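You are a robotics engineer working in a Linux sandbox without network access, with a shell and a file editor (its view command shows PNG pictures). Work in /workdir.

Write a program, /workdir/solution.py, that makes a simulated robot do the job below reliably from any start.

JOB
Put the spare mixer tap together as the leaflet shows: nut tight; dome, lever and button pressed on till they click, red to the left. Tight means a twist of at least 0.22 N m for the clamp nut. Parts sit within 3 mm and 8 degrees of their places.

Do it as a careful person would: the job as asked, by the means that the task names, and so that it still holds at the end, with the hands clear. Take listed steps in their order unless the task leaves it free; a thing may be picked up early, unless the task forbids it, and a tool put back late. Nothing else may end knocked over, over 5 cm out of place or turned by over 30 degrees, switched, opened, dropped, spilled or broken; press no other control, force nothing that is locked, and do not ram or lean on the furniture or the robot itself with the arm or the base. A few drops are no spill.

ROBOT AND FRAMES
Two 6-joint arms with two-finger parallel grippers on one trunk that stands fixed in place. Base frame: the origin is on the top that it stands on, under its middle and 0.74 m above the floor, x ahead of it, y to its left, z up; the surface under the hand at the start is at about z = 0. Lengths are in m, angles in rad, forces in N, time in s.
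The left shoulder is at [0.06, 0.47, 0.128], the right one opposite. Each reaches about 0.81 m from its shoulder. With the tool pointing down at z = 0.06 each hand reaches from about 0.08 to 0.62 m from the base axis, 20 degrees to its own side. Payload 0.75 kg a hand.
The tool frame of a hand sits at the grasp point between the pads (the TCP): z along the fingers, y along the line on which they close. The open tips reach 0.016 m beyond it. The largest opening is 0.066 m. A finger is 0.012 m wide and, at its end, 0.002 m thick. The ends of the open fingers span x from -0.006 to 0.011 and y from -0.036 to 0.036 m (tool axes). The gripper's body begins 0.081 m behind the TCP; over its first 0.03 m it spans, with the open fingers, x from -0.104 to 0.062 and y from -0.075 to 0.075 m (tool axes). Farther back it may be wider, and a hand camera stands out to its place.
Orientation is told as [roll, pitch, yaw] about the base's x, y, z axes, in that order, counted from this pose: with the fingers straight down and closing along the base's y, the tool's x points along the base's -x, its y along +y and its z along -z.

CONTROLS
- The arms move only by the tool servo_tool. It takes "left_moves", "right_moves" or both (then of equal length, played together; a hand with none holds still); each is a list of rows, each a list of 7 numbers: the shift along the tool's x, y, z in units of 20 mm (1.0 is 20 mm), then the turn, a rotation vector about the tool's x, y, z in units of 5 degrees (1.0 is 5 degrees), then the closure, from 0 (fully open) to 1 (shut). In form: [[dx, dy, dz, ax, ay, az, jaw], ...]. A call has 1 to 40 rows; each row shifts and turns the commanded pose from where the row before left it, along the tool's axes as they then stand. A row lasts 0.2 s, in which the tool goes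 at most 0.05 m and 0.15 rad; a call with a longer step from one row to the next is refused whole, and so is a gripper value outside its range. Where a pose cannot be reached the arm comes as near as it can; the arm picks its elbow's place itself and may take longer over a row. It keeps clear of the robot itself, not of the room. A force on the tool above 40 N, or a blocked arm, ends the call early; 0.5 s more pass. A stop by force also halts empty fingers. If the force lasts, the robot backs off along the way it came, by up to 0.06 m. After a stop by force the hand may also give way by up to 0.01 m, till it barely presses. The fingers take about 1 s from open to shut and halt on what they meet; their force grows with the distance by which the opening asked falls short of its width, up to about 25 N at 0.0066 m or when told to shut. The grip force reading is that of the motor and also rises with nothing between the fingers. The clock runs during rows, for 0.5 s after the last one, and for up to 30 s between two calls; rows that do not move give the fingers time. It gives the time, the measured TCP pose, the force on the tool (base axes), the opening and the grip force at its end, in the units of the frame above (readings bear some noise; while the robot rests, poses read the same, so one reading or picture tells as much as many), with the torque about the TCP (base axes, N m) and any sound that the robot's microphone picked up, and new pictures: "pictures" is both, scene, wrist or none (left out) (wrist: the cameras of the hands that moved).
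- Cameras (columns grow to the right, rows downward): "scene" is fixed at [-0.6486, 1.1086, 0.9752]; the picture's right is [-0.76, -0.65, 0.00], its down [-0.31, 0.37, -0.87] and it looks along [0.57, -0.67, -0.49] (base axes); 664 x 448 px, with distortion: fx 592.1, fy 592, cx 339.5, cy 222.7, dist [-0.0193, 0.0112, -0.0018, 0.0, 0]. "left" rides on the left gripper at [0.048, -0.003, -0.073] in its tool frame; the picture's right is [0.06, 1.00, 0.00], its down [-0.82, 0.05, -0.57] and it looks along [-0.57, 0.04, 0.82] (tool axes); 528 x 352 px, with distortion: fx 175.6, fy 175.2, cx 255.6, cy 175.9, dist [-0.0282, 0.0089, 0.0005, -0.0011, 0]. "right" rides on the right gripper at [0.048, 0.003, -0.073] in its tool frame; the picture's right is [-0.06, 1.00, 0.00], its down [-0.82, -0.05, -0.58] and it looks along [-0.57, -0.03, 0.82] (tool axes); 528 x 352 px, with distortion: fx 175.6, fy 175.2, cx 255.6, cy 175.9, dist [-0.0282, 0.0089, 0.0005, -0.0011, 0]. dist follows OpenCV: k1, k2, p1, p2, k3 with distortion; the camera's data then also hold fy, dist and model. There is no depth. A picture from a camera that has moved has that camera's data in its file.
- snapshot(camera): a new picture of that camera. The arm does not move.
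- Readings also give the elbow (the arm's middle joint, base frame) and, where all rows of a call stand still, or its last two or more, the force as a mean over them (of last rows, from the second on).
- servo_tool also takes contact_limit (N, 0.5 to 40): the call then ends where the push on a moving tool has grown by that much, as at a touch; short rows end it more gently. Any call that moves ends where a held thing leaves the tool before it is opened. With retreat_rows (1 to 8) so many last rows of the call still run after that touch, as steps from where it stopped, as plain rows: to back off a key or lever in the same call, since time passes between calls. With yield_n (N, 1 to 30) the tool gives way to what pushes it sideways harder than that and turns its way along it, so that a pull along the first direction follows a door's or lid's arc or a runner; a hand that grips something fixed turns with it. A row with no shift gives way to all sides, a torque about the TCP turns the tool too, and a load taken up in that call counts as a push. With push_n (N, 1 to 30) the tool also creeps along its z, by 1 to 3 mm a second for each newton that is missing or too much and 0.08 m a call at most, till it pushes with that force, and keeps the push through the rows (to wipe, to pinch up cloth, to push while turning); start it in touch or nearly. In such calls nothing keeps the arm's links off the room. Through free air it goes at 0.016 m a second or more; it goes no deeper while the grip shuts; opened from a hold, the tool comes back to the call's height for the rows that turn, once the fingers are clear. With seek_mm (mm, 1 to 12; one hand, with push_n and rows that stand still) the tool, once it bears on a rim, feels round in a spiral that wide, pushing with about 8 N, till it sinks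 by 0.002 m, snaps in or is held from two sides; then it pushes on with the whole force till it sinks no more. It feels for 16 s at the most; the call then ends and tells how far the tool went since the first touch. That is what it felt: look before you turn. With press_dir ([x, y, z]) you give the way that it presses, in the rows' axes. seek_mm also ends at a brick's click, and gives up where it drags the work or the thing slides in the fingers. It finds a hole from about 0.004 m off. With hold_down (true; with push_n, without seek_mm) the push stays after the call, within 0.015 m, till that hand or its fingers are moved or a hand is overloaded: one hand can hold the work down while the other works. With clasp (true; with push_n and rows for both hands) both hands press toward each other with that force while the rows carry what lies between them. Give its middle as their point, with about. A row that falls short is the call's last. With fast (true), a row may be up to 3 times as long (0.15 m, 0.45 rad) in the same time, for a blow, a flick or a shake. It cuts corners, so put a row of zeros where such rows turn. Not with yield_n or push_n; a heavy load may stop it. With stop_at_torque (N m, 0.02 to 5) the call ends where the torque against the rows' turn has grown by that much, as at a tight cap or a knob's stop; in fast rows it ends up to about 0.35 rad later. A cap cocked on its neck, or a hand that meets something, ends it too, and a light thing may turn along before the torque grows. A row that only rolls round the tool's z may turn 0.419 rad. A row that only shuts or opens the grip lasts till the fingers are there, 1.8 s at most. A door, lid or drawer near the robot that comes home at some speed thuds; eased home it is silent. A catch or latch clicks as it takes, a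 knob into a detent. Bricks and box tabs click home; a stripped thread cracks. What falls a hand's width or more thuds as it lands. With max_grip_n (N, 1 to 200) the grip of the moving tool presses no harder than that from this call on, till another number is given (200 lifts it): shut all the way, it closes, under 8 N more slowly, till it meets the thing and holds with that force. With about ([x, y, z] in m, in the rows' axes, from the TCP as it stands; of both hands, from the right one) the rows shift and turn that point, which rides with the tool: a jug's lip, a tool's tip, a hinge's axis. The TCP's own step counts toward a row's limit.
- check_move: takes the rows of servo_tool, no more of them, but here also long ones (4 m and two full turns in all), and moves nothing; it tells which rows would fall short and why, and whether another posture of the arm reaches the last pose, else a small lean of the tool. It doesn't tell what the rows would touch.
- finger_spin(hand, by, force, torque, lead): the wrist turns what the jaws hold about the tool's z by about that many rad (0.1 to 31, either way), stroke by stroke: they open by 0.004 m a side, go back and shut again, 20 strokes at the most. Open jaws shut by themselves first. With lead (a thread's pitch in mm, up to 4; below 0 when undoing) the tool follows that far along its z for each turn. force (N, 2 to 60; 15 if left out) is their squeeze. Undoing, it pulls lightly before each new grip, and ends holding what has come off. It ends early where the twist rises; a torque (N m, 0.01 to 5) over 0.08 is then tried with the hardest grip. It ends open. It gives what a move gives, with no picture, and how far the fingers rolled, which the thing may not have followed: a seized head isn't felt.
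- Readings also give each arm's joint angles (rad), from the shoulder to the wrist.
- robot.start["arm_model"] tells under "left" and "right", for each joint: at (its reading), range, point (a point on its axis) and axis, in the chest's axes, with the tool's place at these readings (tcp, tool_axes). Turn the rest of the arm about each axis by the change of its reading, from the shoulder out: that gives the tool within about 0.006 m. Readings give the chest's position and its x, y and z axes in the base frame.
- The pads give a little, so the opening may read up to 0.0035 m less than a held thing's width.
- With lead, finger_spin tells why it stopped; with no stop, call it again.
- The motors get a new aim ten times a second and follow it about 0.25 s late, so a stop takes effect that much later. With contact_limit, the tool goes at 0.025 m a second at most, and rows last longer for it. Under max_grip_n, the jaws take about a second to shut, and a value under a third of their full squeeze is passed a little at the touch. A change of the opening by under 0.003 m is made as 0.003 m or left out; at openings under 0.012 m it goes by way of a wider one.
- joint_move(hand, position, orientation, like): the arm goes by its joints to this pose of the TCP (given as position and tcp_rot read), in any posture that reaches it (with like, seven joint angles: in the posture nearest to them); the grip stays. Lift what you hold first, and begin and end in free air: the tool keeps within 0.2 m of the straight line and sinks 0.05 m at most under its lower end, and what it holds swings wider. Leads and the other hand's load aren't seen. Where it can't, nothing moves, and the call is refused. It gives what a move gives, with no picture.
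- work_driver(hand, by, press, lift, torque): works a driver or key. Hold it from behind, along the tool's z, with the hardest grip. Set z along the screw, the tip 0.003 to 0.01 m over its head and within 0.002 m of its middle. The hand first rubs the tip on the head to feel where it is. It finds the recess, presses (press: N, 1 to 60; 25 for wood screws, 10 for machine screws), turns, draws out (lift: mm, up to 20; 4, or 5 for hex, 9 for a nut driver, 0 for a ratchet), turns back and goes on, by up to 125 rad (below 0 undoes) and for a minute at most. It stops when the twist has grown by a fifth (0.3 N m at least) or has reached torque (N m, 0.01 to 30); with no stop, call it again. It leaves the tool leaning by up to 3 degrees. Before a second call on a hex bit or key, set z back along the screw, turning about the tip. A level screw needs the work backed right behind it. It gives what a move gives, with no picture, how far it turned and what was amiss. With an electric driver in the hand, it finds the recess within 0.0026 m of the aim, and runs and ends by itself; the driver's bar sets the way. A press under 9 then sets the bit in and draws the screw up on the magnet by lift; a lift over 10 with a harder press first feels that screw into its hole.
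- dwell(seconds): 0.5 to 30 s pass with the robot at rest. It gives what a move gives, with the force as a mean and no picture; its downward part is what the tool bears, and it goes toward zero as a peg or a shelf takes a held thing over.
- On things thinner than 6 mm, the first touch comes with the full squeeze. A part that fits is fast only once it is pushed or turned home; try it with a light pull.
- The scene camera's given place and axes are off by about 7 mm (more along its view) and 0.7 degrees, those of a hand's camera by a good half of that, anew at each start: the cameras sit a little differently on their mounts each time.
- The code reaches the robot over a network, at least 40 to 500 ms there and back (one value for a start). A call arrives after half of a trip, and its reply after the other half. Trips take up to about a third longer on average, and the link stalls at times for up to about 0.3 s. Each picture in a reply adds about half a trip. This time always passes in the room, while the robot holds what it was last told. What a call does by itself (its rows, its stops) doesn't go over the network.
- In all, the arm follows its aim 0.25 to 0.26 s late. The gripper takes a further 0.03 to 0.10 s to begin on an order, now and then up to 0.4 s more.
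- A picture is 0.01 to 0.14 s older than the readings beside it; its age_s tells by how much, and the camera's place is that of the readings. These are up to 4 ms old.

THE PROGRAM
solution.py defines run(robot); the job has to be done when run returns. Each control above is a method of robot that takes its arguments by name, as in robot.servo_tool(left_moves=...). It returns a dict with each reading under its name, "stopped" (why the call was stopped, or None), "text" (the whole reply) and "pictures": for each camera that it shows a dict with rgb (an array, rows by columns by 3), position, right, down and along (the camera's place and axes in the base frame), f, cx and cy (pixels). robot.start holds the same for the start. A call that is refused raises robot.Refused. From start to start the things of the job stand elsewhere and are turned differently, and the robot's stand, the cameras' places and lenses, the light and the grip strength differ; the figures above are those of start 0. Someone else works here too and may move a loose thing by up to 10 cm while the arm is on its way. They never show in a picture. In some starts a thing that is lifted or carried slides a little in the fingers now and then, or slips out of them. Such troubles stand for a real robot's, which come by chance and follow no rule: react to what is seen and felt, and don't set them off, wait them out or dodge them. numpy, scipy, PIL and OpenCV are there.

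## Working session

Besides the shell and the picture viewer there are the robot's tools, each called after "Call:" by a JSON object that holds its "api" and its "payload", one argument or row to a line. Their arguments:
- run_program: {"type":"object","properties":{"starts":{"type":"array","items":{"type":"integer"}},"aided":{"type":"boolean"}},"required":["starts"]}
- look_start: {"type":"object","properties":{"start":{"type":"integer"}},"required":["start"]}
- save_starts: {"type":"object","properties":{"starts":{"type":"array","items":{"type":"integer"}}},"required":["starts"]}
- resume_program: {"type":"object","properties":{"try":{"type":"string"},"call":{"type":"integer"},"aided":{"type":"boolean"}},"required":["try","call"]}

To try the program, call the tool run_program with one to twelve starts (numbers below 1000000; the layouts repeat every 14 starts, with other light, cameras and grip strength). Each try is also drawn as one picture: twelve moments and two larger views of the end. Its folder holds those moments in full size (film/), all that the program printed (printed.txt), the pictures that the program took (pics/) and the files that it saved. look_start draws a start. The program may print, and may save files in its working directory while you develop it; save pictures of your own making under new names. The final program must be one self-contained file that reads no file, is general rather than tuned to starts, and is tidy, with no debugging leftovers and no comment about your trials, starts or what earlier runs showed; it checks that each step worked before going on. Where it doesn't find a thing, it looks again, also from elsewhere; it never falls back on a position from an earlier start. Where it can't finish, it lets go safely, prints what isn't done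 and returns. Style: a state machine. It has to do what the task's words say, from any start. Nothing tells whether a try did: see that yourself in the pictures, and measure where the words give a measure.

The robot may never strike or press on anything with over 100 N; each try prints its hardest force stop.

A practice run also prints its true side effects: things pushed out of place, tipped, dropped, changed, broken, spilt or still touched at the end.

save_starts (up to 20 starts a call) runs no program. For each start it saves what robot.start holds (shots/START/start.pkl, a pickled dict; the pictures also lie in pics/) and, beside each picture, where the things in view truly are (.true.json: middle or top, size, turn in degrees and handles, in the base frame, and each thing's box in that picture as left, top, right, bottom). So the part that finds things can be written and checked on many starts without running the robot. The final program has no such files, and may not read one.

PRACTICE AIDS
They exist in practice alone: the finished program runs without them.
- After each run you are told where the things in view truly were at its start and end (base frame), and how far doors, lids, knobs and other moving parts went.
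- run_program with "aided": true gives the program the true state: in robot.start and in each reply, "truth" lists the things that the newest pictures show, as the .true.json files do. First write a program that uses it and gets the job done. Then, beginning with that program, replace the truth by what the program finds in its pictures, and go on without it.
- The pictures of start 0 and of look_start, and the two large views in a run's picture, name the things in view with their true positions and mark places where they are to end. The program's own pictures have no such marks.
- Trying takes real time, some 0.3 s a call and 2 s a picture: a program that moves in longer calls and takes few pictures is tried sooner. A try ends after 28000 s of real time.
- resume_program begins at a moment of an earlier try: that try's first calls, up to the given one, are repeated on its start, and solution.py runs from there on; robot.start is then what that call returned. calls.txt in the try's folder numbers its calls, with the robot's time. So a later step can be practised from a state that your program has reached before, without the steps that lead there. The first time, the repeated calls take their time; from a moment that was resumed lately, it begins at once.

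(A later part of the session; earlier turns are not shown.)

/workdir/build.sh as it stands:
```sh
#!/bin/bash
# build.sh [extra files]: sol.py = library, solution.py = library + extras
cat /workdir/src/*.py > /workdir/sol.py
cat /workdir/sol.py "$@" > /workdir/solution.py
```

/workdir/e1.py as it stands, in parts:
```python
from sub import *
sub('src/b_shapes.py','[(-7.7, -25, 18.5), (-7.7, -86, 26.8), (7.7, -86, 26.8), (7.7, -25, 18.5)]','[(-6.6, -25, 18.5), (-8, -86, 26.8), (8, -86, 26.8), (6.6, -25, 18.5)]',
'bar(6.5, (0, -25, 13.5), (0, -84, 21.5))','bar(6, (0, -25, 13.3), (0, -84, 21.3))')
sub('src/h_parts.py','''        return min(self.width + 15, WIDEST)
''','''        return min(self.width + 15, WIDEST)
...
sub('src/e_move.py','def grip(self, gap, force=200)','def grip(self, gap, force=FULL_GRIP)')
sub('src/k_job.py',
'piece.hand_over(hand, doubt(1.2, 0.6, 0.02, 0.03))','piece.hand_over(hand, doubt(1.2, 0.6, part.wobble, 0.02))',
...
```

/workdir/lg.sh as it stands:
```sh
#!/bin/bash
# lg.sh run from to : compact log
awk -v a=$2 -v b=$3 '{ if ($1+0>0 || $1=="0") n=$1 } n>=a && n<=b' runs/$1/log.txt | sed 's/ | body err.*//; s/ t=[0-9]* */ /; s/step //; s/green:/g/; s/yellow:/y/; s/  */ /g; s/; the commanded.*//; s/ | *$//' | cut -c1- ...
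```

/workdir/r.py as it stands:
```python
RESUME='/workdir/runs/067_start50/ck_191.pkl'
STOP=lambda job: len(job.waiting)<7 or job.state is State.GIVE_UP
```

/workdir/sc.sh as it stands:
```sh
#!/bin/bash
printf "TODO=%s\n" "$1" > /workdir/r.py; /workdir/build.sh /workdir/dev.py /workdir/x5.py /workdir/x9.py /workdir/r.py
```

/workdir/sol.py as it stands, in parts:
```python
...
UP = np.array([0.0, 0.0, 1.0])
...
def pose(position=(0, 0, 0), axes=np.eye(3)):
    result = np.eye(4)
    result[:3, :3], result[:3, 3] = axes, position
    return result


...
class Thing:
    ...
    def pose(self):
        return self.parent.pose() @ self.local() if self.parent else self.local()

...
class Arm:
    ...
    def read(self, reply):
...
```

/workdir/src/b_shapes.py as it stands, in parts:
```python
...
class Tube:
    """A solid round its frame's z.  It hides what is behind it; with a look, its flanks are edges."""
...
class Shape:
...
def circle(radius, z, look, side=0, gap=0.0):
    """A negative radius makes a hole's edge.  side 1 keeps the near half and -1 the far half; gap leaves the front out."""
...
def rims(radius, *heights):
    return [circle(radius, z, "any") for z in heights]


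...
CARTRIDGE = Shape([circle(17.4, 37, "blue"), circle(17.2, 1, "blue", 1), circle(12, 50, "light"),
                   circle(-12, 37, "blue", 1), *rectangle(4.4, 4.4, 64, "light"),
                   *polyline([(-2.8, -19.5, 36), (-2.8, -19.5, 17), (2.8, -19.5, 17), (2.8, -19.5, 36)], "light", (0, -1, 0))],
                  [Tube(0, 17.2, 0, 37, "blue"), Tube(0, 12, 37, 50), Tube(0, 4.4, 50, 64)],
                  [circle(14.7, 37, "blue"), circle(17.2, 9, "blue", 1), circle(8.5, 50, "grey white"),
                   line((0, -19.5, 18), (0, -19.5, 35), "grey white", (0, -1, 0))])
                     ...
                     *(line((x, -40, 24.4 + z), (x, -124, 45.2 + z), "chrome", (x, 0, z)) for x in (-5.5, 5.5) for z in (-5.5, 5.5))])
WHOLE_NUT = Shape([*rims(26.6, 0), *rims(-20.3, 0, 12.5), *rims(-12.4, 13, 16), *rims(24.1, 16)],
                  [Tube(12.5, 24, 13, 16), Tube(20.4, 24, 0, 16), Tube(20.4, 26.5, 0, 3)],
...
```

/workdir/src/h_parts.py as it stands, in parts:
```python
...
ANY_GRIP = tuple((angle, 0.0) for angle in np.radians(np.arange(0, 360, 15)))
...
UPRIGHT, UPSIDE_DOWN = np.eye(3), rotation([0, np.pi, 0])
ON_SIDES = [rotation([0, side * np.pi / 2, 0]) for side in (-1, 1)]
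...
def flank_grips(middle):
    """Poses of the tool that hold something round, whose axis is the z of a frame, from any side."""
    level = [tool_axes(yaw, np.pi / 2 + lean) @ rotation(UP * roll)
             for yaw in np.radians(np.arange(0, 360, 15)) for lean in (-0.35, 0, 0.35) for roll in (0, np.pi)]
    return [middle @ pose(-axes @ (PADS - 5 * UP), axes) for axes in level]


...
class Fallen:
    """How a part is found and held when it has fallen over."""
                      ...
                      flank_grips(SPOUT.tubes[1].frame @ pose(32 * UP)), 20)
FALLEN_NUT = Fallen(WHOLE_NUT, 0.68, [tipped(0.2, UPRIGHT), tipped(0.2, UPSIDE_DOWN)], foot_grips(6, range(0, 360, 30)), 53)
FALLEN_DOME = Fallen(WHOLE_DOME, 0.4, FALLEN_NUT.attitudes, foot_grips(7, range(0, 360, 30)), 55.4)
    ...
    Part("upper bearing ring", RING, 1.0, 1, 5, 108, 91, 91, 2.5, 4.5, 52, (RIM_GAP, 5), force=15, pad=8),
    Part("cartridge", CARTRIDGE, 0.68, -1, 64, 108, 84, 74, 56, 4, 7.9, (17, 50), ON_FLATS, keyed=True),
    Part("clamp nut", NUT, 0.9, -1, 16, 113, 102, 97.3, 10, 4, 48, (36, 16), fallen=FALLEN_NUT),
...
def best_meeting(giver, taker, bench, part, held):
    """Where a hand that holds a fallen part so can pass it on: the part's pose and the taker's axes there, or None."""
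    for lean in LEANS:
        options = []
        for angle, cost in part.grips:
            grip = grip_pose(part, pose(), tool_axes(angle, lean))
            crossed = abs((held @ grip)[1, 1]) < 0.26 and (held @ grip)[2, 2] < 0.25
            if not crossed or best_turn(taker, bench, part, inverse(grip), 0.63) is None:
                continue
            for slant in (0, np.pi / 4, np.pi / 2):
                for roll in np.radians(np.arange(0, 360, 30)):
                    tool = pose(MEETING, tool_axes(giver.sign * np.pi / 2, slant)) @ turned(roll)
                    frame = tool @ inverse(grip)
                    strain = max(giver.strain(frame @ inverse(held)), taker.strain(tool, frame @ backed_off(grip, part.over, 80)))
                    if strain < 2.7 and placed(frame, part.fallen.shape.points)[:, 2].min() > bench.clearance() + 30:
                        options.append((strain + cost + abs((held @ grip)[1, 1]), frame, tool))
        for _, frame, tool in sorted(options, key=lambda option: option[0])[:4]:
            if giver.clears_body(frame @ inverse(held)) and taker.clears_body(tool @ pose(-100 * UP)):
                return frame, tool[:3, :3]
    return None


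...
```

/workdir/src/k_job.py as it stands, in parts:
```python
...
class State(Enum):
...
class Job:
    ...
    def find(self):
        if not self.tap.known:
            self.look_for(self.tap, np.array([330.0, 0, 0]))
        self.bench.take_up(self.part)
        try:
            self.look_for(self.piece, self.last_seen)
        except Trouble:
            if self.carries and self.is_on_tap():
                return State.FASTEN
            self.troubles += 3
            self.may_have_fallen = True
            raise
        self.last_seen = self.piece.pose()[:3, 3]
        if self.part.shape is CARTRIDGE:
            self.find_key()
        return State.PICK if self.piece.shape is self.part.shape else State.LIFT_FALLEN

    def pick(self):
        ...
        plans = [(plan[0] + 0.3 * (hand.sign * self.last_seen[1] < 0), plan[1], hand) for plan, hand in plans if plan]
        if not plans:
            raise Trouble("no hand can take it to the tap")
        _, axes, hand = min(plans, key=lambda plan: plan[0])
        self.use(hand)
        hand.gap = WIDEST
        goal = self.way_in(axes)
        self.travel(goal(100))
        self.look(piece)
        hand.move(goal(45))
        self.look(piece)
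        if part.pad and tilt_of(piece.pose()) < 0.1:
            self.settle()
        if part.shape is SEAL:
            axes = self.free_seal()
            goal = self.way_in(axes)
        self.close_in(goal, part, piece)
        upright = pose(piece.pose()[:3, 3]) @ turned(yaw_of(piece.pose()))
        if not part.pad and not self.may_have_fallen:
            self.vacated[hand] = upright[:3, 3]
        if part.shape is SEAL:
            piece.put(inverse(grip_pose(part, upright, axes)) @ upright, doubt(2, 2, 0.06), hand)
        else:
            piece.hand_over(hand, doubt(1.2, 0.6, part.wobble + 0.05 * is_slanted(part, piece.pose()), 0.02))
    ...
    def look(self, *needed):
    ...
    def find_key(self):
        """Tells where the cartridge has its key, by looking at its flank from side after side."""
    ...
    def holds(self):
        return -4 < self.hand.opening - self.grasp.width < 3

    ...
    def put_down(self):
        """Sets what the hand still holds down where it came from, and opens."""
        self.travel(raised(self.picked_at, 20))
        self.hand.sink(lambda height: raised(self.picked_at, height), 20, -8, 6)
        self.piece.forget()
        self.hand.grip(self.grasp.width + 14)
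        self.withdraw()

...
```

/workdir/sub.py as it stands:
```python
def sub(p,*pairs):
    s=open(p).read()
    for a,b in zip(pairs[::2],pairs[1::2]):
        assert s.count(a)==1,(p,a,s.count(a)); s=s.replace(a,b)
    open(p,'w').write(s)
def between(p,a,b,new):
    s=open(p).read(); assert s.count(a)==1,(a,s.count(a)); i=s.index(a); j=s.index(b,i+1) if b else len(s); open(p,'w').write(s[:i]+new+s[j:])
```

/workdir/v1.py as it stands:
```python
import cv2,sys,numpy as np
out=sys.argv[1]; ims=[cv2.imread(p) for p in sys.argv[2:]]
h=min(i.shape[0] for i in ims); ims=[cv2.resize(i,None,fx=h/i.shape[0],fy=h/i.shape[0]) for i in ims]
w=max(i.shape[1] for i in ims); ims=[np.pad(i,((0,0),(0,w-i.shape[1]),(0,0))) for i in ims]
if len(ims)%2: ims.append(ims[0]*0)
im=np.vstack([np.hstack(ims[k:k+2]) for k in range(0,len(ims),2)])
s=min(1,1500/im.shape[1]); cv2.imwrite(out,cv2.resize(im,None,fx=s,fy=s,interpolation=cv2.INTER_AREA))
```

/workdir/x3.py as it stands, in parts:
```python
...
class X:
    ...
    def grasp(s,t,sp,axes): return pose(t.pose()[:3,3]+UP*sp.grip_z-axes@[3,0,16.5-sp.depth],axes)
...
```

```bash
cd /workdir && cat src/c_shot.py src/d_belief.py src/f_track.py src/g_search.py
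```

```text
# ---------------------------------------------------------------- pictures

# The edge of a finger as a hand camera sees it: tool axes, with y counted from the pad's face.
FINGER = np.array([(15.23, 17.79, -20.0), (8.03, 0.42, 17.5), (-1.67, -0.12, 16.07), (-22.8, 5.77, -41.92)])
# Colours as log(green / red), log(blue / green) and log(brightness), and how much each of the three varies.
PAINTS = {"green": ((0.16, -0.24, 4.9), (0.09, 0.12, 0.5)), "yellow": ((-0.14, -0.66, 5.2), (0.07, 0.12, 0.4)),
          "wood": ((-0.25, -0.40, 5.1), (0.07, 0.08, 0.4)), "brass": ((-0.42, -0.95, 4.9), (0.16, 0.28, 0.5)),
          "white": ((-0.02, -0.09, 5.35), (0.07, 0.08, 0.2)), "grey": ((-0.10, -0.18, 4.8), (0.08, 0.1, 0.35)),
          "black": ((-0.06, -0.12, 3.8), (0.14, 0.14, 0.35)), "red": ((-0.90, -0.12, 5.1), (0.28, 0.15, 0.5)),
          "blue": ((0.24, 0.36, 4.9), (0.16, 0.18, 0.6)), "glare": ((-0.04, -0.33, 5.5), (0.06, 0.16, 0.07))}
STEP = 0.5      # pixels between the samples of a profile across an edge


def finger_corners(opening):
    right = FINGER + [0, opening / 2, 0]
    return right, (right * [1, -1, 1])[::-1]


def sample(image, spots):
    spots = spots.astype(np.float32)
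    return cv2.remap(image, spots[..., 0], spots[..., 1], cv2.INTER_LINEAR, borderMode=cv2.BORDER_REPLICATE)


class Shot:
    """One picture of a hand camera."""

    def __init__(self, hand, picture):
        self.hand = hand
        self.rgb = picture["rgb"]
        self.focal = np.array([picture["f"], picture["fy"]]) * 0.994
        self.middle = np.array([picture["cx"], picture["cy"]])
        self.distortion = picture["dist"]
        self.image = cv2.GaussianBlur(self.rgb.astype(np.float32), (0, 0), 0.7)
        logs = np.log(self.image + 12)
        self.hue = 150 * (logs - logs.mean(2, keepdims=True))
        self.maps = {}

    def pixels(self, points):
        """Where points, given in the camera's frame, appear."""
        depth = np.maximum(points[..., 2], 1.0)
        x, y = points[..., 0] / depth, points[..., 1] / depth
        square = np.minimum(x * x + y * y, 6)
        k1, k2, p1, p2, _ = self.distortion
        gain = 1 + k1 * square + k2 * square * square
        bent = np.stack([x * gain + 2 * p1 * x * y + p2 * (square + 2 * x * x),
                         y * gain + 2 * p2 * x * y + p1 * (square + 2 * y * y)], -1)
        return bent * self.focal + self.middle

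    def colours(self, frame, points):
        """Red, green and blue at a table of points that are given in some frame."""
        return np.moveaxis(sample(self.image, self.pixels(placed(inverse(self.hand.camera()) @ frame, points))), -1, 0)

    @cached_property
    def free(self):
        """Mask of the pixels that show neither the fingers nor the picture's border."""
        mask = np.ones(self.rgb.shape[:2], np.uint8)
        for corners in finger_corners(self.hand.opening):
            a, b, c, d = self.pixels(placed(inverse(self.hand.mount()), corners))
            wedge = [b, c, c + 600 * unit(d - c), b + 600 * unit(a - b)]
            cv2.fillConvexPoly(mask, np.round(wedge).astype(np.int32), 0)
        return cv2.erode(mask, np.ones((7, 7), np.uint8), borderValue=0)

    def shows(self, spots):
        index = np.clip(np.round(spots), 0, np.array(self.free.shape[::-1]) - 1).astype(int)
        return self.free[index[..., 1], index[..., 0]] > 0

    @cached_property
    def grain(self):
        """The doubled direction of the edge at each pixel, as a vector that is shorter than 1 for a faint one."""
        logs = np.log(self.image + 12)
        dx, dy = (cv2.Sobel(logs, -1, *order, scale=1 / 8) for order in ((1, 0), (0, 1)))
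        xx, xy, yy = (dx * dx).sum(2), (dx * dy).sum(2), (dy * dy).sum(2)
        return cv2.GaussianBlur(np.dstack([yy - xx, -2 * xy]) * (self.free / (xx + yy + 0.04 ** 2))[..., None], (0, 0), 0.6)

    def runs_along(self, points, tangents, shifts):
        """From -1 to 1 for each shift and point, all in the camera's frame, how well an edge there follows its tangent."""
        along = self.pixels(points + 0.01 * tangents) - self.pixels(points)
        angles = 2 * np.arctan2(along[:, 1], along[:, 0]).astype(np.float32)
        grain = sample(self.grain, self.pixels(np.float32(points) + shifts))
        return grain[..., 0] * np.cos(angles) + grain[..., 1] * np.sin(angles)

    @cached_property
    def chances(self):
        """For each paint, the chance that a pixel shows it."""
        logs = np.log(self.rgb.astype(np.float32) + 8)
        colour = np.dstack([np.diff(cv2.GaussianBlur(logs, (0, 0), 0.5)), logs.max(2)])
        odds = {paint: (1 + (((colour - mean) / spread) ** 2).sum(2) / 6) ** -4.5 / np.prod(spread)
                for paint, (mean, spread) in PAINTS.items()}
        total = sum(odds.values())
        chances = {paint: np.float32(odd / total) for paint, odd in odds.items()}
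        chances["chrome"] = chances["grey"] + 0.7 * (chances["white"] + chances["black"])
        light = logs.mean(2)
        strokes = cv2.morphologyEx(cv2.GaussianBlur(light, (0, 0), 0.5), cv2.MORPH_BLACKHAT, np.ones((7, 7)))
        chances["ink"] = np.minimum(cv2.dilate(strokes, np.ones((5, 5))) / 0.35, 1)
        return chances

    def evidence(self, look):
        """From -1 to 1, how well each pixel agrees with a look such as "red blue" or "not green"."""
        if look not in self.maps:
            agrees = 2 * sum(self.chances[word] for word in look.split() if word != "not") - 1
            self.maps[look] = self.free * (-agrees if look.startswith("not") else agrees)
        return self.maps[look]

    def profiles(self, spots, inward, looks, reach):
        """How strong an edge of the wanted look is, from -reach to reach pixels across each spot."""
        offsets = np.arange(-reach - 2, reach + 2 + STEP / 2, STEP)
        across = spots[:, None] + offsets[:, None] * inward[:, None]
        along = inward[:, None, ::-1] * [1, -1]
        colour, hue = (sum(sample(image, across + k * along) for k in (-1, 0, 1)) / 3
                       for image in (self.image, self.hue))
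        rise, hue_rise = ((values[:, 6:-2] - values[:, 2:-6]) / 2 for values in (colour, hue))
        size, light = np.linalg.norm(rise, axis=2), colour.sum(2) / 1.7
        agrees = {"any": True, "light": rise[..., 1:].sum(2) > 0, "dark": rise.sum(2) < 0,
                  "blue": hue_rise[..., 2] > hue_rise[..., 0]}
        strength = {look: size * sign for look, sign in agrees.items()}
        strength["hue"] = np.linalg.norm(hue_rise, axis=2)
        strength["line"] = np.maximum(np.minimum(light[:, :-8], light[:, 8:]) - light[:, 4:-4], 0)
        return np.array([strength[look][row] for row, look in enumerate(looks)])


def nearest_peaks(profiles, expected, width):
    """Offset and strength of the edge that each profile has near the expected offset."""
    before, here, after = profiles[:, :-2], profiles[:, 1:-1], profiles[:, 2:]
    offsets = (np.arange(here.shape[1]) - (here.shape[1] - 1) / 2) * STEP
    offsets = offsets + STEP * np.clip(0.5 * (after - before) / (2 * here - before - after + 1e-6), -1, 1)
    here = here * ((here >= before) & (here > after))
    best = (np.sqrt(here) * np.exp(-0.5 * ((offsets - expected[:, None]) / width) ** 2)).argmax(1)
    rows = np.arange(len(profiles))
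    return offsets[rows, best], here[rows, best]


def best_guess(profiles, jacobian, covariance):
    """The likely step that brings most points of an outline onto edges, by a random search that narrows."""
    random = np.random.default_rng(0)
    values, vectors = np.linalg.eigh(covariance)
    root = vectors * np.sqrt(np.maximum(values, 0))
    motion = (jacobian @ root / STEP).astype(np.float32)
    crest = profiles / (profiles + 8)
    crest = (crest - cv2.GaussianBlur(crest, (25, 1), 6)).astype(np.float32)
    values, vectors = np.linalg.eigh(motion.T @ motion / len(motion))
    guesses = 1.3 * random.normal(size=(2400, 6))
    rows = np.arange(len(profiles))
    for blur in (3.0, 2.0, 1.2, 0.8):
        table = cv2.GaussianBlur(crest, (13, 1), blur)
        columns = np.clip(guesses @ motion.T + table.shape[1] / 2, 0, table.shape[1] - 1).astype(int)
        score = table[rows, columns].sum(1) - 0.12 * (guesses ** 2).sum(1)
        best = guesses[np.argsort(-score)[:40]]
        spread = vectors * np.minimum(0.6 * blur / np.sqrt(np.maximum(values, 1e-9)), 0.15 * blur)
        guesses = np.vstack([best, np.repeat(best, 30, 0) + random.normal(size=(1200, 6)) @ spread.T])
    return root @ best[0]


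# ---------------------------------------------------------------- what is believed

class Belief:
    """Mean and covariance of all errors: those of the arms and of the things' places."""

    SIZE = 84

    def __init__(self):
        self.mean, self.cov, self.used = np.zeros(self.SIZE), np.zeros((self.SIZE, self.SIZE)), 0

    def add(self, sigmas):
        slot = slice(self.used, self.used + len(sigmas))
        self.used = slot.stop
        self.reset(slot, sigmas)
        return slot

    def save(self):
        return self.mean.copy(), self.cov.copy()

    def restore(self, saved):
        self.mean, self.cov = saved[0].copy(), saved[1].copy()

    def reset(self, slot, sigmas):
        self.mean[slot] = self.cov[slot] = self.cov[:, slot] = 0
        self.loosen(slot, sigmas)

    def loosen(self, slot, sigmas):
        self.cov[slot, slot] += np.diag(np.square(sigmas))

    def fade(self, slot, keep, sigmas):
        self.mean[slot] *= keep
        self.cov[slot] *= keep
        self.cov[:, slot] *= keep
        self.loosen(slot, np.sqrt(1 - keep ** 2) * np.array(sigmas))

    def gain(self, jacobian, information):
        spread = self.cov @ jacobian.T
        return spread @ np.linalg.inv(np.eye(len(jacobian)) + information @ jacobian @ spread)

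    def narrow(self, jacobian, information):
        self.cov -= self.gain(jacobian, information) @ information @ jacobian @ self.cov
        self.cov = (self.cov + self.cov.T) / 2

    def measure(self, jacobian, surprise, sigmas):
        information = np.diag(1 / np.square(sigmas))
        self.mean += self.gain(jacobian, information) @ information @ surprise
        self.narrow(jacobian, information)


def doubt(across, height=None, tilt=0.0, yaw=0.0):
    """Standard deviations of a pose."""
    return np.array([across, across, across if height is None else height, tilt, tilt, yaw])


class Thing:
    """Something with a shape that lies on the table, or rides on a hand or on another thing."""

    def __init__(self, belief, name, shape, score):
        self.belief, self.name, self.shape = belief, name, shape
        self.score = score      # the least match that counts as a sighting
        self.slot = belief.add(np.zeros(6))
        self.parent = self.base = None

    @property
    def known(self):
        return self.base is not None

    def put(self, base, sigmas, parent=None):
        self.base, self.parent = base, parent
        self.belief.reset(self.slot, sigmas)

    def forget(self):
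        self.put(None, np.zeros(6))

    def loosen(self, sigmas):
        self.belief.loosen(self.slot, sigmas)

    def local(self):
        return self.base @ nudge(self.belief.mean[self.slot])

    def pose(self):
        return self.parent.pose() @ self.local() if self.parent else self.local()

    def jacobian(self):
        result = self.parent.jacobian() if self.parent else np.zeros((6, Belief.SIZE))
        result[:, self.slot] += twist_map(self.pose())
        return result

    def seen_from(self, shot):
        """As jacobian, but for a nudge of the thing against the camera of a picture."""
        return np.linalg.solve(twist_map(self.pose()), self.jacobian() - shot.hand.camera_jacobian())

    def hand_over(self, parent, sigmas):
        """Lets the thing ride on another parent from where it is now."""
        frame, jacobian = self.pose(), self.jacobian()
        if parent:
            jacobian = jacobian - parent.jacobian()
        change = np.eye(Belief.SIZE)
        change[self.slot] = np.linalg.solve(twist_map(frame), jacobian)
        self.belief.cov = change @ self.belief.cov @ change.T
        self.belief.mean[self.slot] = 0
        self.base, self.parent = inverse(parent.pose()) @ frame if parent else frame, parent
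        self.loosen(sigmas)


# ---------------------------------------------------------------- following outlines

class Outline:
    """A thing's edges as a picture should show them, and how they move when the thing does."""

    def __init__(self, thing, shot, others):
        camera, frame = shot.hand.camera(), thing.pose()
        to_camera = inverse(camera) @ frame
        points, tangents, looks, number = thing.shape.outline(inverse(to_camera)[:3, 3])
        near = placed(to_camera, points)
        spots = shot.pixels(near)
        seen = shot.shows(spots) & (near[:, 2] > 25)
        for other in others:
            if other is not thing and other.known and other.shape.tubes and seen.any():
                to_other = inverse(other.pose())
                inside, eye = placed(to_other @ frame, points), placed(to_other, camera[:3, 3])
                for tube in other.shape.tubes:
                    seen &= ~tube.hides(inside, eye, 0.5 if other.parent is not thing.parent else -0.2)
        self.points, self.spots, self.looks, self.number = points[seen], spots[seen], looks[seen], number[seen]
        self.tangents = tangents[seen]
        slopes = np.stack([shot.pixels(near[seen] + 0.01 * axis) - self.spots for axis in to_camera[:3, :3].T], 1) / 0.01
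        self.inward = unit(np.einsum("nk,nki->ni", self.tangents, slopes))[:, ::-1] * [1, -1]
        pull = np.einsum("nki,ni->nk", slopes, self.inward)
        self.motion = np.c_[pull, np.cross(self.points, pull)]
        self.jacobian = thing.seen_from(shot)


def normal_equations(motion, offsets, weights, number):
    """Least squares in which each edge may lie a little to one side as a whole."""
    information, pull = motion.T @ (motion * weights[:, None]), motion.T @ (weights * offsets)
    for edge in np.unique(number):
        w = weights * (number == edge)
        common, total = motion.T @ w, w.sum() + 1 / 0.25 ** 2
        information -= np.outer(common, common) / total
        pull -= common * (w @ offsets) / total
    return information, pull


def track(thing, shot, others, least):
    """Fits a thing's outline to a picture.  Returns the share of it that was found, or None if it is out of view.

    The belief takes the fit over only if that share is at least the given one."""
    belief = thing.belief
    prior = belief.mean.copy()
    for turn, width in enumerate((1.8, 1.3, 1.0)):
        outline = Outline(thing, shot, others)
        if len(outline.spots) < 14:
            belief.mean = prior
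            return None
        motion, jacobian = outline.motion, outline.jacobian
        covariance = jacobian @ belief.cov @ jacobian.T
        spread = np.sqrt(np.maximum(((motion @ covariance) * motion).sum(1), 0)).max() if turn == 0 else 0
        profiles = shot.profiles(outline.spots, outline.inward, outline.looks, int(min(3 * spread + 4, 45)))
        step = best_guess(profiles, motion, covariance) if spread > 0.7 else np.zeros(6)
        offsets, strength = nearest_peaks(profiles, motion @ step, width)
        drift = jacobian @ (prior - belief.mean)
        for _ in range(3):
            found = strength ** 2 / (strength ** 2 + 5.0 ** 2) / (1 + ((offsets - motion @ step) / (0.55 * width)) ** 2) ** 2
            information, pull = normal_equations(motion, offsets, found / 0.45 ** 2, outline.number)
            change = belief.gain(jacobian, information) @ (pull - information @ drift)
            step = drift + jacobian @ change
        belief.mean = prior + change
    share = float(np.mean((strength > 3) & (np.abs(offsets - motion @ step) < 0.8)))
    if share >= least:
        belief.narrow(jacobian, information)
    else:
        belief.mean = prior
    return share


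def follow(thing, shot, others, least, slips):
    """Tracks a thing where it should be and, if it fits badly, as if it had slipped a little or a lot."""
    belief = thing.belief
    before = belief.save()
    share = track(thing, shot, others, least)
    best = belief.save()
    for slip, enough in zip(slips, (0.8, least + 0.05)):
        if share is None or share >= enough:
            break
        belief.restore(before)
        thing.loosen(slip)
        needed = max(share, least) + 0.1
        loose = track(thing, shot, others, needed) or 0
        if loose >= needed:
            share, best = loose, belief.save()
    belief.restore(best)
    return share


def calibrate(shot):
    """Finds how the camera sits on its hand from the outline of the open fingers."""
    hand, belief = shot.hand, shot.hand.belief
    edges = [line(a, b, "dark") for corners in finger_corners(hand.opening) for a, b in zip(corners, corners[1:])]
    points, tangents = np.vstack([e.points for e in edges]), np.vstack([e.tangents for e in edges])
    shade = np.log(np.minimum(shot.image.max(2), 110) + 10)

    def project():
        to_camera = inverse(hand.mount())
        spots = shot.pixels(placed(to_camera, points))
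        slopes = np.stack([shot.pixels(placed(to_camera, points + 0.01 * axis)) - spots for axis in np.eye(3)], 1) / 0.01
        return spots, slopes, unit(np.einsum("nk,nki->ni", tangents, slopes))[:, ::-1] * [1, -1]

    prior = belief.mean.copy()
    shift = belief.mean[hand.mounting][:3]
    for span, count, width in ((18, 29, 3), (2.5, 11, 2)):
        grid = np.stack(np.meshgrid(*[np.linspace(-span, span, count)] * 3), -1).reshape(-1, 1, 3)
        spots, across = shot.pixels(placed(inverse(hand.mount()), points - grid)), width * project()[2]
        contrast = np.clip(sample(shade, spots - across) - sample(shade, spots + across), 0, 0.7)
        shift += grid[contrast.mean(1).argmax(), 0]
    jacobian = np.eye(Belief.SIZE)[hand.mounting]
    for width in (2.0, 1.2, 1.0):
        spots, slopes, inward = project()
        pull = -np.einsum("nki,ni->nk", slopes, inward)
        motion = np.c_[pull, np.cross(points - hand.mount()[:3, 3], pull)]
        offsets, strength = nearest_peaks(shot.profiles(spots, inward, ["dark"] * len(spots), 4), 0 * spots[:, 0], width)
        weights = (strength > 5) / (1 + (offsets / (0.55 * width)) ** 2) ** 2 / 0.6 ** 2
        information = motion.T @ (motion * weights[:, None])
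        surprise = motion.T @ (weights * offsets) - information @ jacobian @ (prior - belief.mean)
        belief.mean = prior + belief.gain(jacobian, information) @ surprise
    belief.narrow(jacobian, information)




# ---------------------------------------------------------------- searching a picture

def match(shape, shot, frame, shifts):
    """How well a picture shows a shape at a frame, for each of some small shifts of it."""
    back = inverse(shot.hand.camera())
    to_camera = back @ frame
    eye, shifts = inverse(to_camera)[:3, 3], np.float32(shifts @ back[:3, :3].T)[:, None]
    points, _, looks, number = shape.visible(shape.paints, eye)
    spots = shot.pixels(np.float32(placed(to_camera, points)) + shifts)
    paints = [sample(shot.evidence(looks[number == k][0]), spots[:, number == k]).mean(1) for k in np.unique(number)]
    score = 0.5 * sum(paints) / len(shape.paints) + np.zeros(len(shifts))
    if shape.edges:
        points, tangents, _, _ = shape.outline(eye)
        score += shot.runs_along(placed(to_camera, points), tangents @ to_camera[:3, :3].T, shifts).sum(1) / max(len(points), 1)
    return score


def key_turn(shot, frame):
    """The turn that brings a cartridge's key to the light strip on its flank; None if this side shows none."""
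    eye = placed(inverse(frame), shot.hand.camera()[:3, 3])
    angles = np.arctan2(eye[1], eye[0]) + np.radians(np.arange(-44, 45, 2))
    key, flank = (np.log(10 + shot.colours(frame, [[radius * heading(angle) + UP * z for z in heights] for angle in angles])[0].mean(1))
                  for radius, heights in ((19.3, range(20, 33, 2)), (17.2, range(4, 12, 2))))
    contrast = np.convolve(key - flank, np.ones(7) / 7, "valid")
    return angles[3 + contrast.argmax()] + np.pi / 2 if contrast.max() > 0.6 else None


def button_turn(shot, frame):
    """The turn that brings a button's halves to the red and the blue in a picture; None if they are not clear."""
    angles = np.linspace(0, 2 * np.pi, 90, endpoint=False)
    red, _, blue = shot.colours(frame, [[radius * heading(angle) + UP * 11 for radius in (5, 6, 7, 8)] for angle in angles])
    toward_blue = np.mean(np.tanh(5 * np.log((blue + 10) / (red + 10)) + 0.5).mean(1) * np.exp(1j * angles))
    return np.angle(toward_blue) if abs(toward_blue) > 0.52 else None


def square(half, count):
    """Level shifts on a grid."""
    steps = np.linspace(-half, half, count)
    return np.stack(np.meshgrid(steps, steps, [0]), -1).reshape(-1, 3)


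def search(shape, shot, floor, middle, radius):
    """The best few scores and poses of a shape that stands upright within a radius of a point.

    floor gives the heights at which it would stand."""
    core, back = shape.core(), inverse(shot.hand.camera())
    step, slack = (2.5, 2.0) if core.edges else (12.5, 50.0)
    cell = square((50 - step) / 2, int(50 / step))
    rings = int(radius / 50 + 0.5)
    places, scores = [], []
    for centre in square(50 * rings, 2 * rings + 1) + middle * [1, 1, 0]:
        near = placed(back, centre + cell)
        if np.hypot(*(centre - middle)[:2]) < radius + 35 and shot.shows(shot.pixels(near)).any() and near[:, 2].min() > 60:
            places.append(centre + cell + UP * floor(centre + cell)[:, None])
            scores.append(match(core, shot, pose(places[-1].mean(0)), places[-1] - places[-1].mean(0)))
    if not places:
        return []
    places, scores, found = np.vstack(places), np.concatenate(scores), []
    yaws = np.arange(0, 2 * np.pi, 0.06) if len(core.edges) < len(shape.edges) else np.zeros(1)
    while len(found) < 3 and scores.max() > (0.3 if core.edges else 0.1):
        place = places[scores.argmax()]
        scores[np.linalg.norm(places - place, axis=1) < 25 + 2 * slack] = 0
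        turns, shifts = yaws, square(slack, 3 if core.edges else 11)
        for _ in range(3):
            table = np.array([match(shape, shot, pose(place) @ turned(yaw), shifts) for yaw in turns])
            best, shift = np.unravel_index(table.argmax(), table.shape)
            place, yaw = place + shifts[shift], turns[best]
            spacing = shifts[1, 1] - shifts[0, 1] + shifts[1, 0] - shifts[0, 0]
            turns, shifts = yaw + np.diff(turns[:2]).sum() * np.linspace(-1, 1, min(len(turns), 5)), square(spacing, 5)
        found.append((table.max(), pose(place) @ turned(yaw)))
    return sorted(found, key=lambda item: -item[0])


def sight(thing, shot, frame, sigmas):
    """Takes a thing to stand at a frame, as near as a search of this picture tells."""
    thing.put(frame, doubt(60, 0, 0, 0.5) + sigmas)
    relative = thing.seen_from(shot)
    ray = unit(placed(inverse(frame), shot.hand.camera()[:3, 3]))
    across = 3.0 if thing.shape.tubes else 8.0
    thing.belief.measure(np.vstack([(np.eye(3) - np.outer(ray, ray)) @ relative[:3], relative[5]]), np.zeros(4),
                         [across, across, across, 0.06])
```

```bash
cd /workdir && ls runs | cut -d_ -f1 | sort | uniq -c | awk '$1>=4{printf "%s(%s) ",$2,$1}'; echo; for b in $(ls runs | cut -d_ -f1 | sort | uniq -c | awk '$1>=4 && $2>=45 && $2<68{print $2}'); do grep -H "^[a-z ]*, [a-z]*: .*left the tool" runs/${b}_*/log.txt | sed 's/runs.//; s/.log.txt//; s/: stopped.*//'; done
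```

```text
058(4) 059(4) 060(12) 065(12) 067(12) 068(6) 
058_start0:base seal, set
058_start5:lower bearing ring, set
059_start5:lower bearing ring, carry
060_start15:swivel spout, carry
060_start18:swivel spout, pick
060_start21:chrome plinth, carry
060_start22:swivel spout, pick
060_start24:chrome plinth, carry
060_start25:index button, carry
065_start35:chrome plinth, pick
065_start35:chrome plinth, recover
065_start42:lever, pick
065_start42:lever, pick
067_start49:chrome plinth, carry
067_start49:lever, carry
067_start50:swivel spout, set
067_start52:lever, pick
067_start54:clamp nut, pick
```

```bash
cd /workdir && python3 - <<'EOF'
from sub import *
s=open('src/b_shapes.py').read()
a='WHOLE_NUT = Shape('
s=s.replace(a,'''WHOLE_CARTRIDGE = Shape([*rims(17.2, 0, 37), *rims(12, 37, 50), *rims(5, 64)],
                        [Tube(0, 17.2, 0, 37, "any"), Tube(0, 12, 37, 50, "any"), Tube(0, 5, 50, 64, "any")],
                        [circle(17.2, 8, "blue", 1), circle(17.2, 30, "blue", 1), circle(12, 45, "grey white", 1)])
'''+a,1)
open('src/b_shapes.py','w').write(s)
sub('src/h_parts.py','FALLEN_NUT = ','FALLEN_CARTRIDGE = Fallen(WHOLE_CARTRIDGE, 0.5, [UPRIGHT, ON_SIDES[0]], flank_grips(pose(14 * UP)), 34.5)\nFALLEN_NUT = ',
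 'ON_FLATS, keyed=True)','ON_FLATS, keyed=True, fallen=FALLEN_CARTRIDGE)',
 '        for angle, cost in part.grips:\n            grip =','        for angle, cost in ANY_GRIP if part.shape is CARTRIDGE else part.grips:\n            grip =')
sub('src/k_job.py','''        if self.part.shape is CARTRIDGE:
            self.find_key()''','''        if self.piece.shape is CARTRIDGE:
            self.find_key()''',
'''        self.look(piece)
        return State.CARRY

    def carry''','''        self.look(piece)
        if part.shape is not CARTRIDGE:
            return State.CARRY
        self.put_down()     # its key can be found only when it stands free
        self.last_seen = place
        return State.FIND

    def carry''',
'self.grasp.width < 3','self.grasp.width < 4')
EOF
./sc.sh "{5:[5]}" && python3 -c "import solution"; grep -n "def stop" -A5 x9.py
```

```text
14:    def stop(job):
15-        if job.state in (State.SET,State.GIVE_UP) or job.troubles>3:
16-            if job.state is State.SET:
17-                job.hand.move(job.holding_at(job.part.rim+14),pace=6); job.look(); job.put_down(); job.vacated[job.hand]=job.vacated[job.hand]+[-70,0,0]
18-            if not todo: return True
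19-            nxt()
```

Call:
{"api": "resume_program", "payload": {
  "try": "068_start5",
  "call": 196,
  "aided": true
}}

```text
start 5: the program ran to its end; ended at 720 s after 131 calls; force stops 0; side effects: none; picture: runs/081_start5/film.png
truly, at the start (base frame, m): tap body middle [0.294, -0.041, 0.054], turned 3.0 degrees; base seal middle [0.256, 0.189, 0.014], turned -88.0 degrees; chrome plinth middle [0.253, -0.223, 0.009], turned -87.0 degrees; bearing ring middle [0.344, 0.192, 0.015], turned -88.0 degrees; swivel spout middle [0.373, 0.281, 0.033], turned -88.0 degrees; bearing ring middle [0.432, 0.195, 0.015], turned -88.0 degrees; tap cartridge middle [0.432, -0.301, 0.036], turned -87.0 degrees; clamp nut middle [0.341, -0.218, 0.012], turned -87.0 degrees; chrome dome middle [0.429, -0.213, 0.015], turned -87.0 degrees; tap lever middle [0.298, -0.309, 0.018], turned -87.0 degrees; index button middle [0.217, 0.272, 0.01], turned 145.0 degrees; green tray middle [0.343, 0.236, 0.013], turned -88.0 degrees; yellow tray middle [0.343, -0.262, 0.006], turned -87.0 degrees; tap leaflet middle [0.603, -0.001, 0.133], turned -90.0 degrees
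truly, at the end (base frame, m): tap body middle [0.294, -0.041, 0.054], turned 3.0 degrees; base seal middle [0.261, 0.184, 0.014], turned -90.0 degrees; chrome plinth middle [0.257, -0.209, 0.009], turned -87.0 degrees; bearing ring middle [0.344, 0.192, 0.015], turned -88.0 degrees; swivel spout middle [0.224, 0.172, 0.032], turned -83.0 degrees; bearing ring middle [0.432, 0.195, 0.015], turned -88.0 degrees; tap cartridge middle [0.346, -0.165, 0.023], turned -87.0 degrees; clamp nut middle [0.36, -0.207, 0.012], turned -91.0 degrees; chrome dome middle [0.432, -0.191, 0.015], turned -89.0 degrees; tap lever middle [0.342, -0.2, 0.026], turned -79.0 degrees; index button middle [0.493, -0.024, 0.006], turned -168.0 degrees; yellow tray middle [0.348, -0.247, 0.006], turned -87.0 degrees; green tray middle [0.343, 0.236, 0.013], turned -88.0 degrees; tap leaflet middle [0.603, -0.001, 0.133], turned -90.0 degrees; yellow tea towel middle [0.288, -0.587, 0.028], its own corners [[0.285, -0.63, 0.001], [0.256, -0.708, 0.001], [0.338, -0.592, 0.001], [0.334, -0.452, 0.001]], 19% lying open
```

```bash
cd /workdir; r=$(ls runs | tail -1); echo $r; ./lg.sh $r 0 999 175 | head -70
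```

```text
081_start5
196 == cartridge FIND
198 look r y0.94 body:0.93 |
198 search [(0.46, 331, -177, -63)]
198 fallen 1 [(0.86, 346, -178, 21, 83), (0.47, 323, -207, 28, 90), (0.24, 419, -203, 36, 15)]
201 look r y0.89 body:0.84 |
204 look r g0.89 y0.94 body:0.87 |
207 look r y0.96 body:0.97 |
207 fallen 3 [(0.66, 346, -179, 24, 87), (0.27, 318, -181, 22, 90), (-0.01, 305, -218, 36, 12)]
207 look r y1.0 body:0.98 cartridge:0.73 | centre err [ 1.4 1. -2.9] tilt 90 true 90
207 == cartridge LIFT_FALLEN
212 look r y1.0 body:0.81 cartridge:0.8 | centre err [ 1. 1. -2.9] tilt 90 true 90
214 look r y1.0 body:0.92 cartridge:0.75 | centre err [ 0.9 0.9 -2.6] tilt 90 true 90
216 look r y0.97 body:0.86 cartridge:0.66 | centre err [ 0.9 1. -2.6] tilt 90 true 90
217 z36.7 e[-1.3 -0.5 0.7] lead 1.2 op 50.0 F[-1 -1] lean 3 roll -42 
218 z27.9 e[2.3 -0.6 12.8] lead 13.9 op 50.4 F[-5 20] lean 4 roll -43 
219 look r y1.0 body:1.0 cartridge:0.63 | centre err [-0.1 -1. -2.6] tilt 90 true 90
220 grip (0, 200) -> 30.8
222 z59.3 e[-2.0 0.2 -6.6] lead -1.9 op 4.6 F[1 -3] lean 3 roll -43 
223 look r y0.94 body:0.93 cartridge:0.48 | centre err [-1.9 0.8 9.3] tilt 90 true 91
cartridge, lift_fallen: the fingers do not hold it
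223 == cartridge RECOVER
224 grip (18.6,) -> 18.5
225 == cartridge FIND
227 look r y0.97 body:0.87 |
227 search [(0.42, 339, -179, 16)]
227 fallen 1 [(0.59, 245, -222, 54, 7), (0.56, 245, -222, 47, 5), (0.54, 245, -222, 38, 5)]
230 look r y0.81 body:1.0 |
233 look r y0.94 body:0.85 |
236 look r y0.88 body:0.88 |
236 fallen 3 [(0.03, 251, -213, 19, 116), (0.01, 254, -212, 18, 95), (-0.11, 247, -227, 37, 25)]
238 look r y0.94 body:0.85 |
238 search [(0.46, 331, -172, -66)]
238 fallen 1 [(0.84, 346, -173, 21, 83), (0.62, 318, -176, 19, 88), (0.19, 418, -196, 36, 15)]
241 look r y0.9 body:0.9 |
244 look r g0.87 y0.89 body:0.8 |
247 look r y0.96 body:0.87 |
247 fallen 3 [(0.63, 346, -176, 23, 88), (0.3, 321, -178, 19, 99), (-0.0, 308, -218, 35, 7)]
247 look r y0.95 body:0.92 cartridge:0.67 | centre err [ 1.5 2.5 -4.1] tilt 90 true 90
247 == cartridge LIFT_FALLEN
252 look r y1.0 body:0.82 cartridge:0.78 | centre err [ 1.3 0. -2.6] tilt 90 true 90
254 look r y0.81 body:0.91 cartridge:0.78 | centre err [ 1.2 -0. -2.2] tilt 90 true 90
256 look r y0.91 body:0.86 cartridge:0.78 | centre err [ 1.1 -0. -2. ] tilt 90 true 90
257 z37.0 e[-0.2 -0.0 0.4] lead 0.2 op 50.0 F[3 0] lean 4 roll -44 
258 z28.9 e[3.2 -1.3 13.3] lead 13.4 op 50.0 F[-3 19] lean 5 roll -44 
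259 look r y0.81 body:1.0 cartridge:0.67 | centre err [-0. 0.1 -1. ] tilt 90 true 90
260 grip (0, 200) -> 30.8
 >> 65 servo_tool ['stopped in row 4 (right hand): the held thing left the tool
cartridge, lift_fallen: stopped in row 4 (right hand): the held thing left the tool
261 == cartridge RECOVER
262 grip (18.6,) -> 18.5
263 == cartridge FIND
265 look r y0.92 body:0.87 |
265 search [(0.31, 346, -167, 88)]
265 fallen 1 [(0.66, 247, -222, 85, 7), (0.59, 247, -218, 53, 7), (0.35, 344, -157, 25, 77)]
268 look r y0.77 body:1.0 |
271 look r y0.98 body:0.85 |
274 look r y0.88 body:0.89 |
274 fallen 3 [(0.0, 259, -212, 18, 90), (0.0, 258, -212, 17, 91), (-0.03, 259, -227, 37, 22)]
276 look r y0.88 body:0.84 |
276 search [(0.48, 338, -168, -69)]
276 fallen 1 [(0.8, 353, -170, 18, 90), (0.56, 326, -170, 18, 89), (0.18, 408, -205, 59, 12)]
279 look r y0.85 body:0.93 |
282 look r g0.89 y0.95 body:0.84 |
285 look r y0.89 body:0.98 |
285 fallen 3 [(0.73, 353, -172, 22, 88), (0.25, 330, -175, 19, 106), (0.04, 337, -164, 47, 18)]
285 look r y1.0 body:0.98 cartridge:0.68 | centre err [ 0.9 1.4 -4.1] tilt 91 true 90
285 == cartridge LIFT_FALLEN
290 look r g0.62 y0.86 body:0.83 cartridge:0.77 | centre err [ 0.7 1.2 -3.5] tilt 91 true 90
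292 look r y0.86 body:0.83 cartridge:0.75 | centre err [ 0.6 1.1 -3. ] tilt 90 true 90
294 look r y0.81 body:0.83 cartridge:0.76 | centre err [ 0.5 1. -2.8] tilt 90 true 90
```

```bash
cd /workdir; python3 v1.py v/a.png runs/081_start5/o_207.jpg runs/081_start5/o_219.jpg
```

```text
(no output)
```

View /workdir/v/a.png

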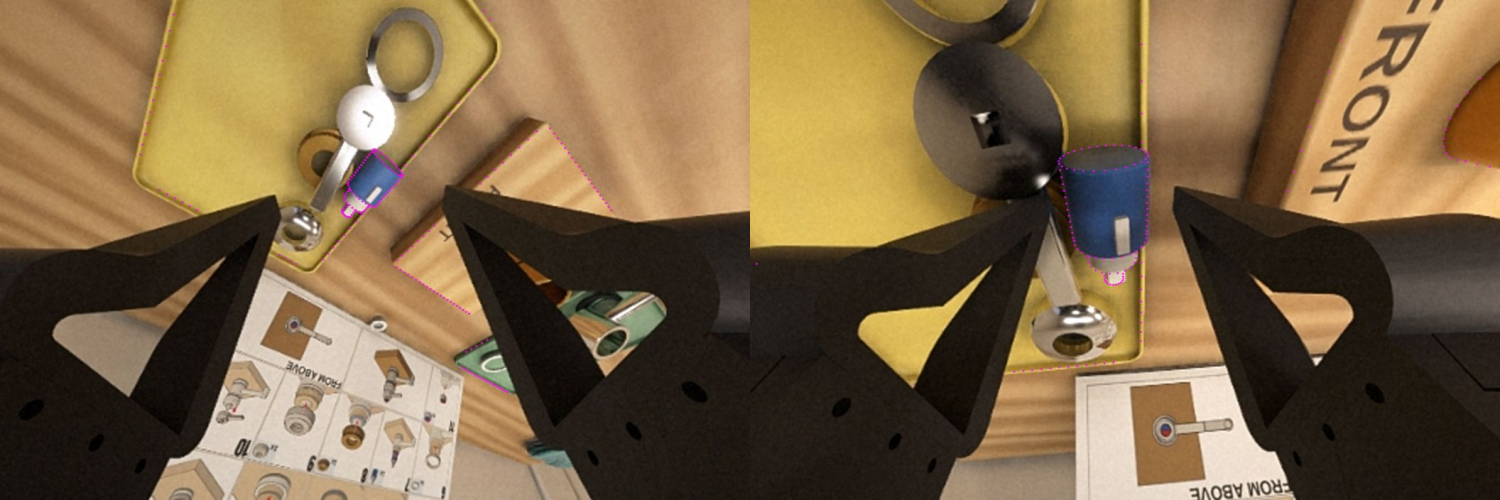

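```bash
cd /workdir && ./sc.sh "{5:[8,5]}" && python3 -c "import solution"
```

```text
(no output)
```

Call:
{"api": "resume_program", "payload": {
  "try": "068_start5",
  "call": 196,
  "aided": true
}}

```text
start 5: the program ran to its end; ended at 1000 s after 251 calls; force stops 0; side effects: none; picture: runs/082_start5/film.png
truly, at the start (base frame, m): tap body middle [0.294, -0.041, 0.054], turned 3.0 degrees; base seal middle [0.256, 0.189, 0.014], turned -88.0 degrees; chrome plinth middle [0.253, -0.223, 0.009], turned -87.0 degrees; bearing ring middle [0.344, 0.192, 0.015], turned -88.0 degrees; swivel spout middle [0.373, 0.281, 0.033], turned -88.0 degrees; bearing ring middle [0.432, 0.195, 0.015], turned -88.0 degrees; tap cartridge middle [0.432, -0.301, 0.036], turned -87.0 degrees; clamp nut middle [0.341, -0.218, 0.012], turned -87.0 degrees; chrome dome middle [0.429, -0.213, 0.015], turned -87.0 degrees; tap lever middle [0.298, -0.309, 0.018], turned -87.0 degrees; index button middle [0.217, 0.272, 0.01], turned 145.0 degrees; green tray middle [0.343, 0.236, 0.013], turned -88.0 degrees; yellow tray middle [0.343, -0.262, 0.006], turned -87.0 degrees; tap leaflet middle [0.603, -0.001, 0.133], turned -90.0 degrees
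truly, at the end (base frame, m): tap body middle [0.294, -0.041, 0.054], turned 3.0 degrees; base seal middle [0.262, 0.184, 0.014], turned -91.0 degrees; chrome plinth middle [0.254, -0.221, 0.009], turned -87.0 degrees; bearing ring middle [0.344, 0.192, 0.015], turned -88.0 degrees; swivel spout middle [0.225, 0.172, 0.032], turned -83.0 degrees; bearing ring middle [0.432, 0.195, 0.015], turned -88.0 degrees; tap cartridge middle [0.295, -0.328, 0.036], turned 121.0 degrees; clamp nut middle [0.355, -0.221, 0.012], turned -92.0 degrees; chrome dome middle [0.429, -0.202, 0.015], turned -89.0 degrees; tap lever middle [0.425, 0.306, 0.017], turned 45.0 degrees; index button middle [0.493, -0.024, 0.006], turned -168.0 degrees; yellow tray middle [0.345, -0.26, 0.006], turned -87.0 degrees; green tray middle [0.343, 0.236, 0.013], turned -88.0 degrees; yellow tea towel middle [0.288, -0.587, 0.028], its own corners [[0.285, -0.63, 0.001], [0.256, -0.708, 0.001], [0.338, -0.592, 0.001], [0.334, -0.452, 0.001]], 19% lying open; tap leaflet middle [0.603, -0.001, 0.133], turned -90.0 degrees
```

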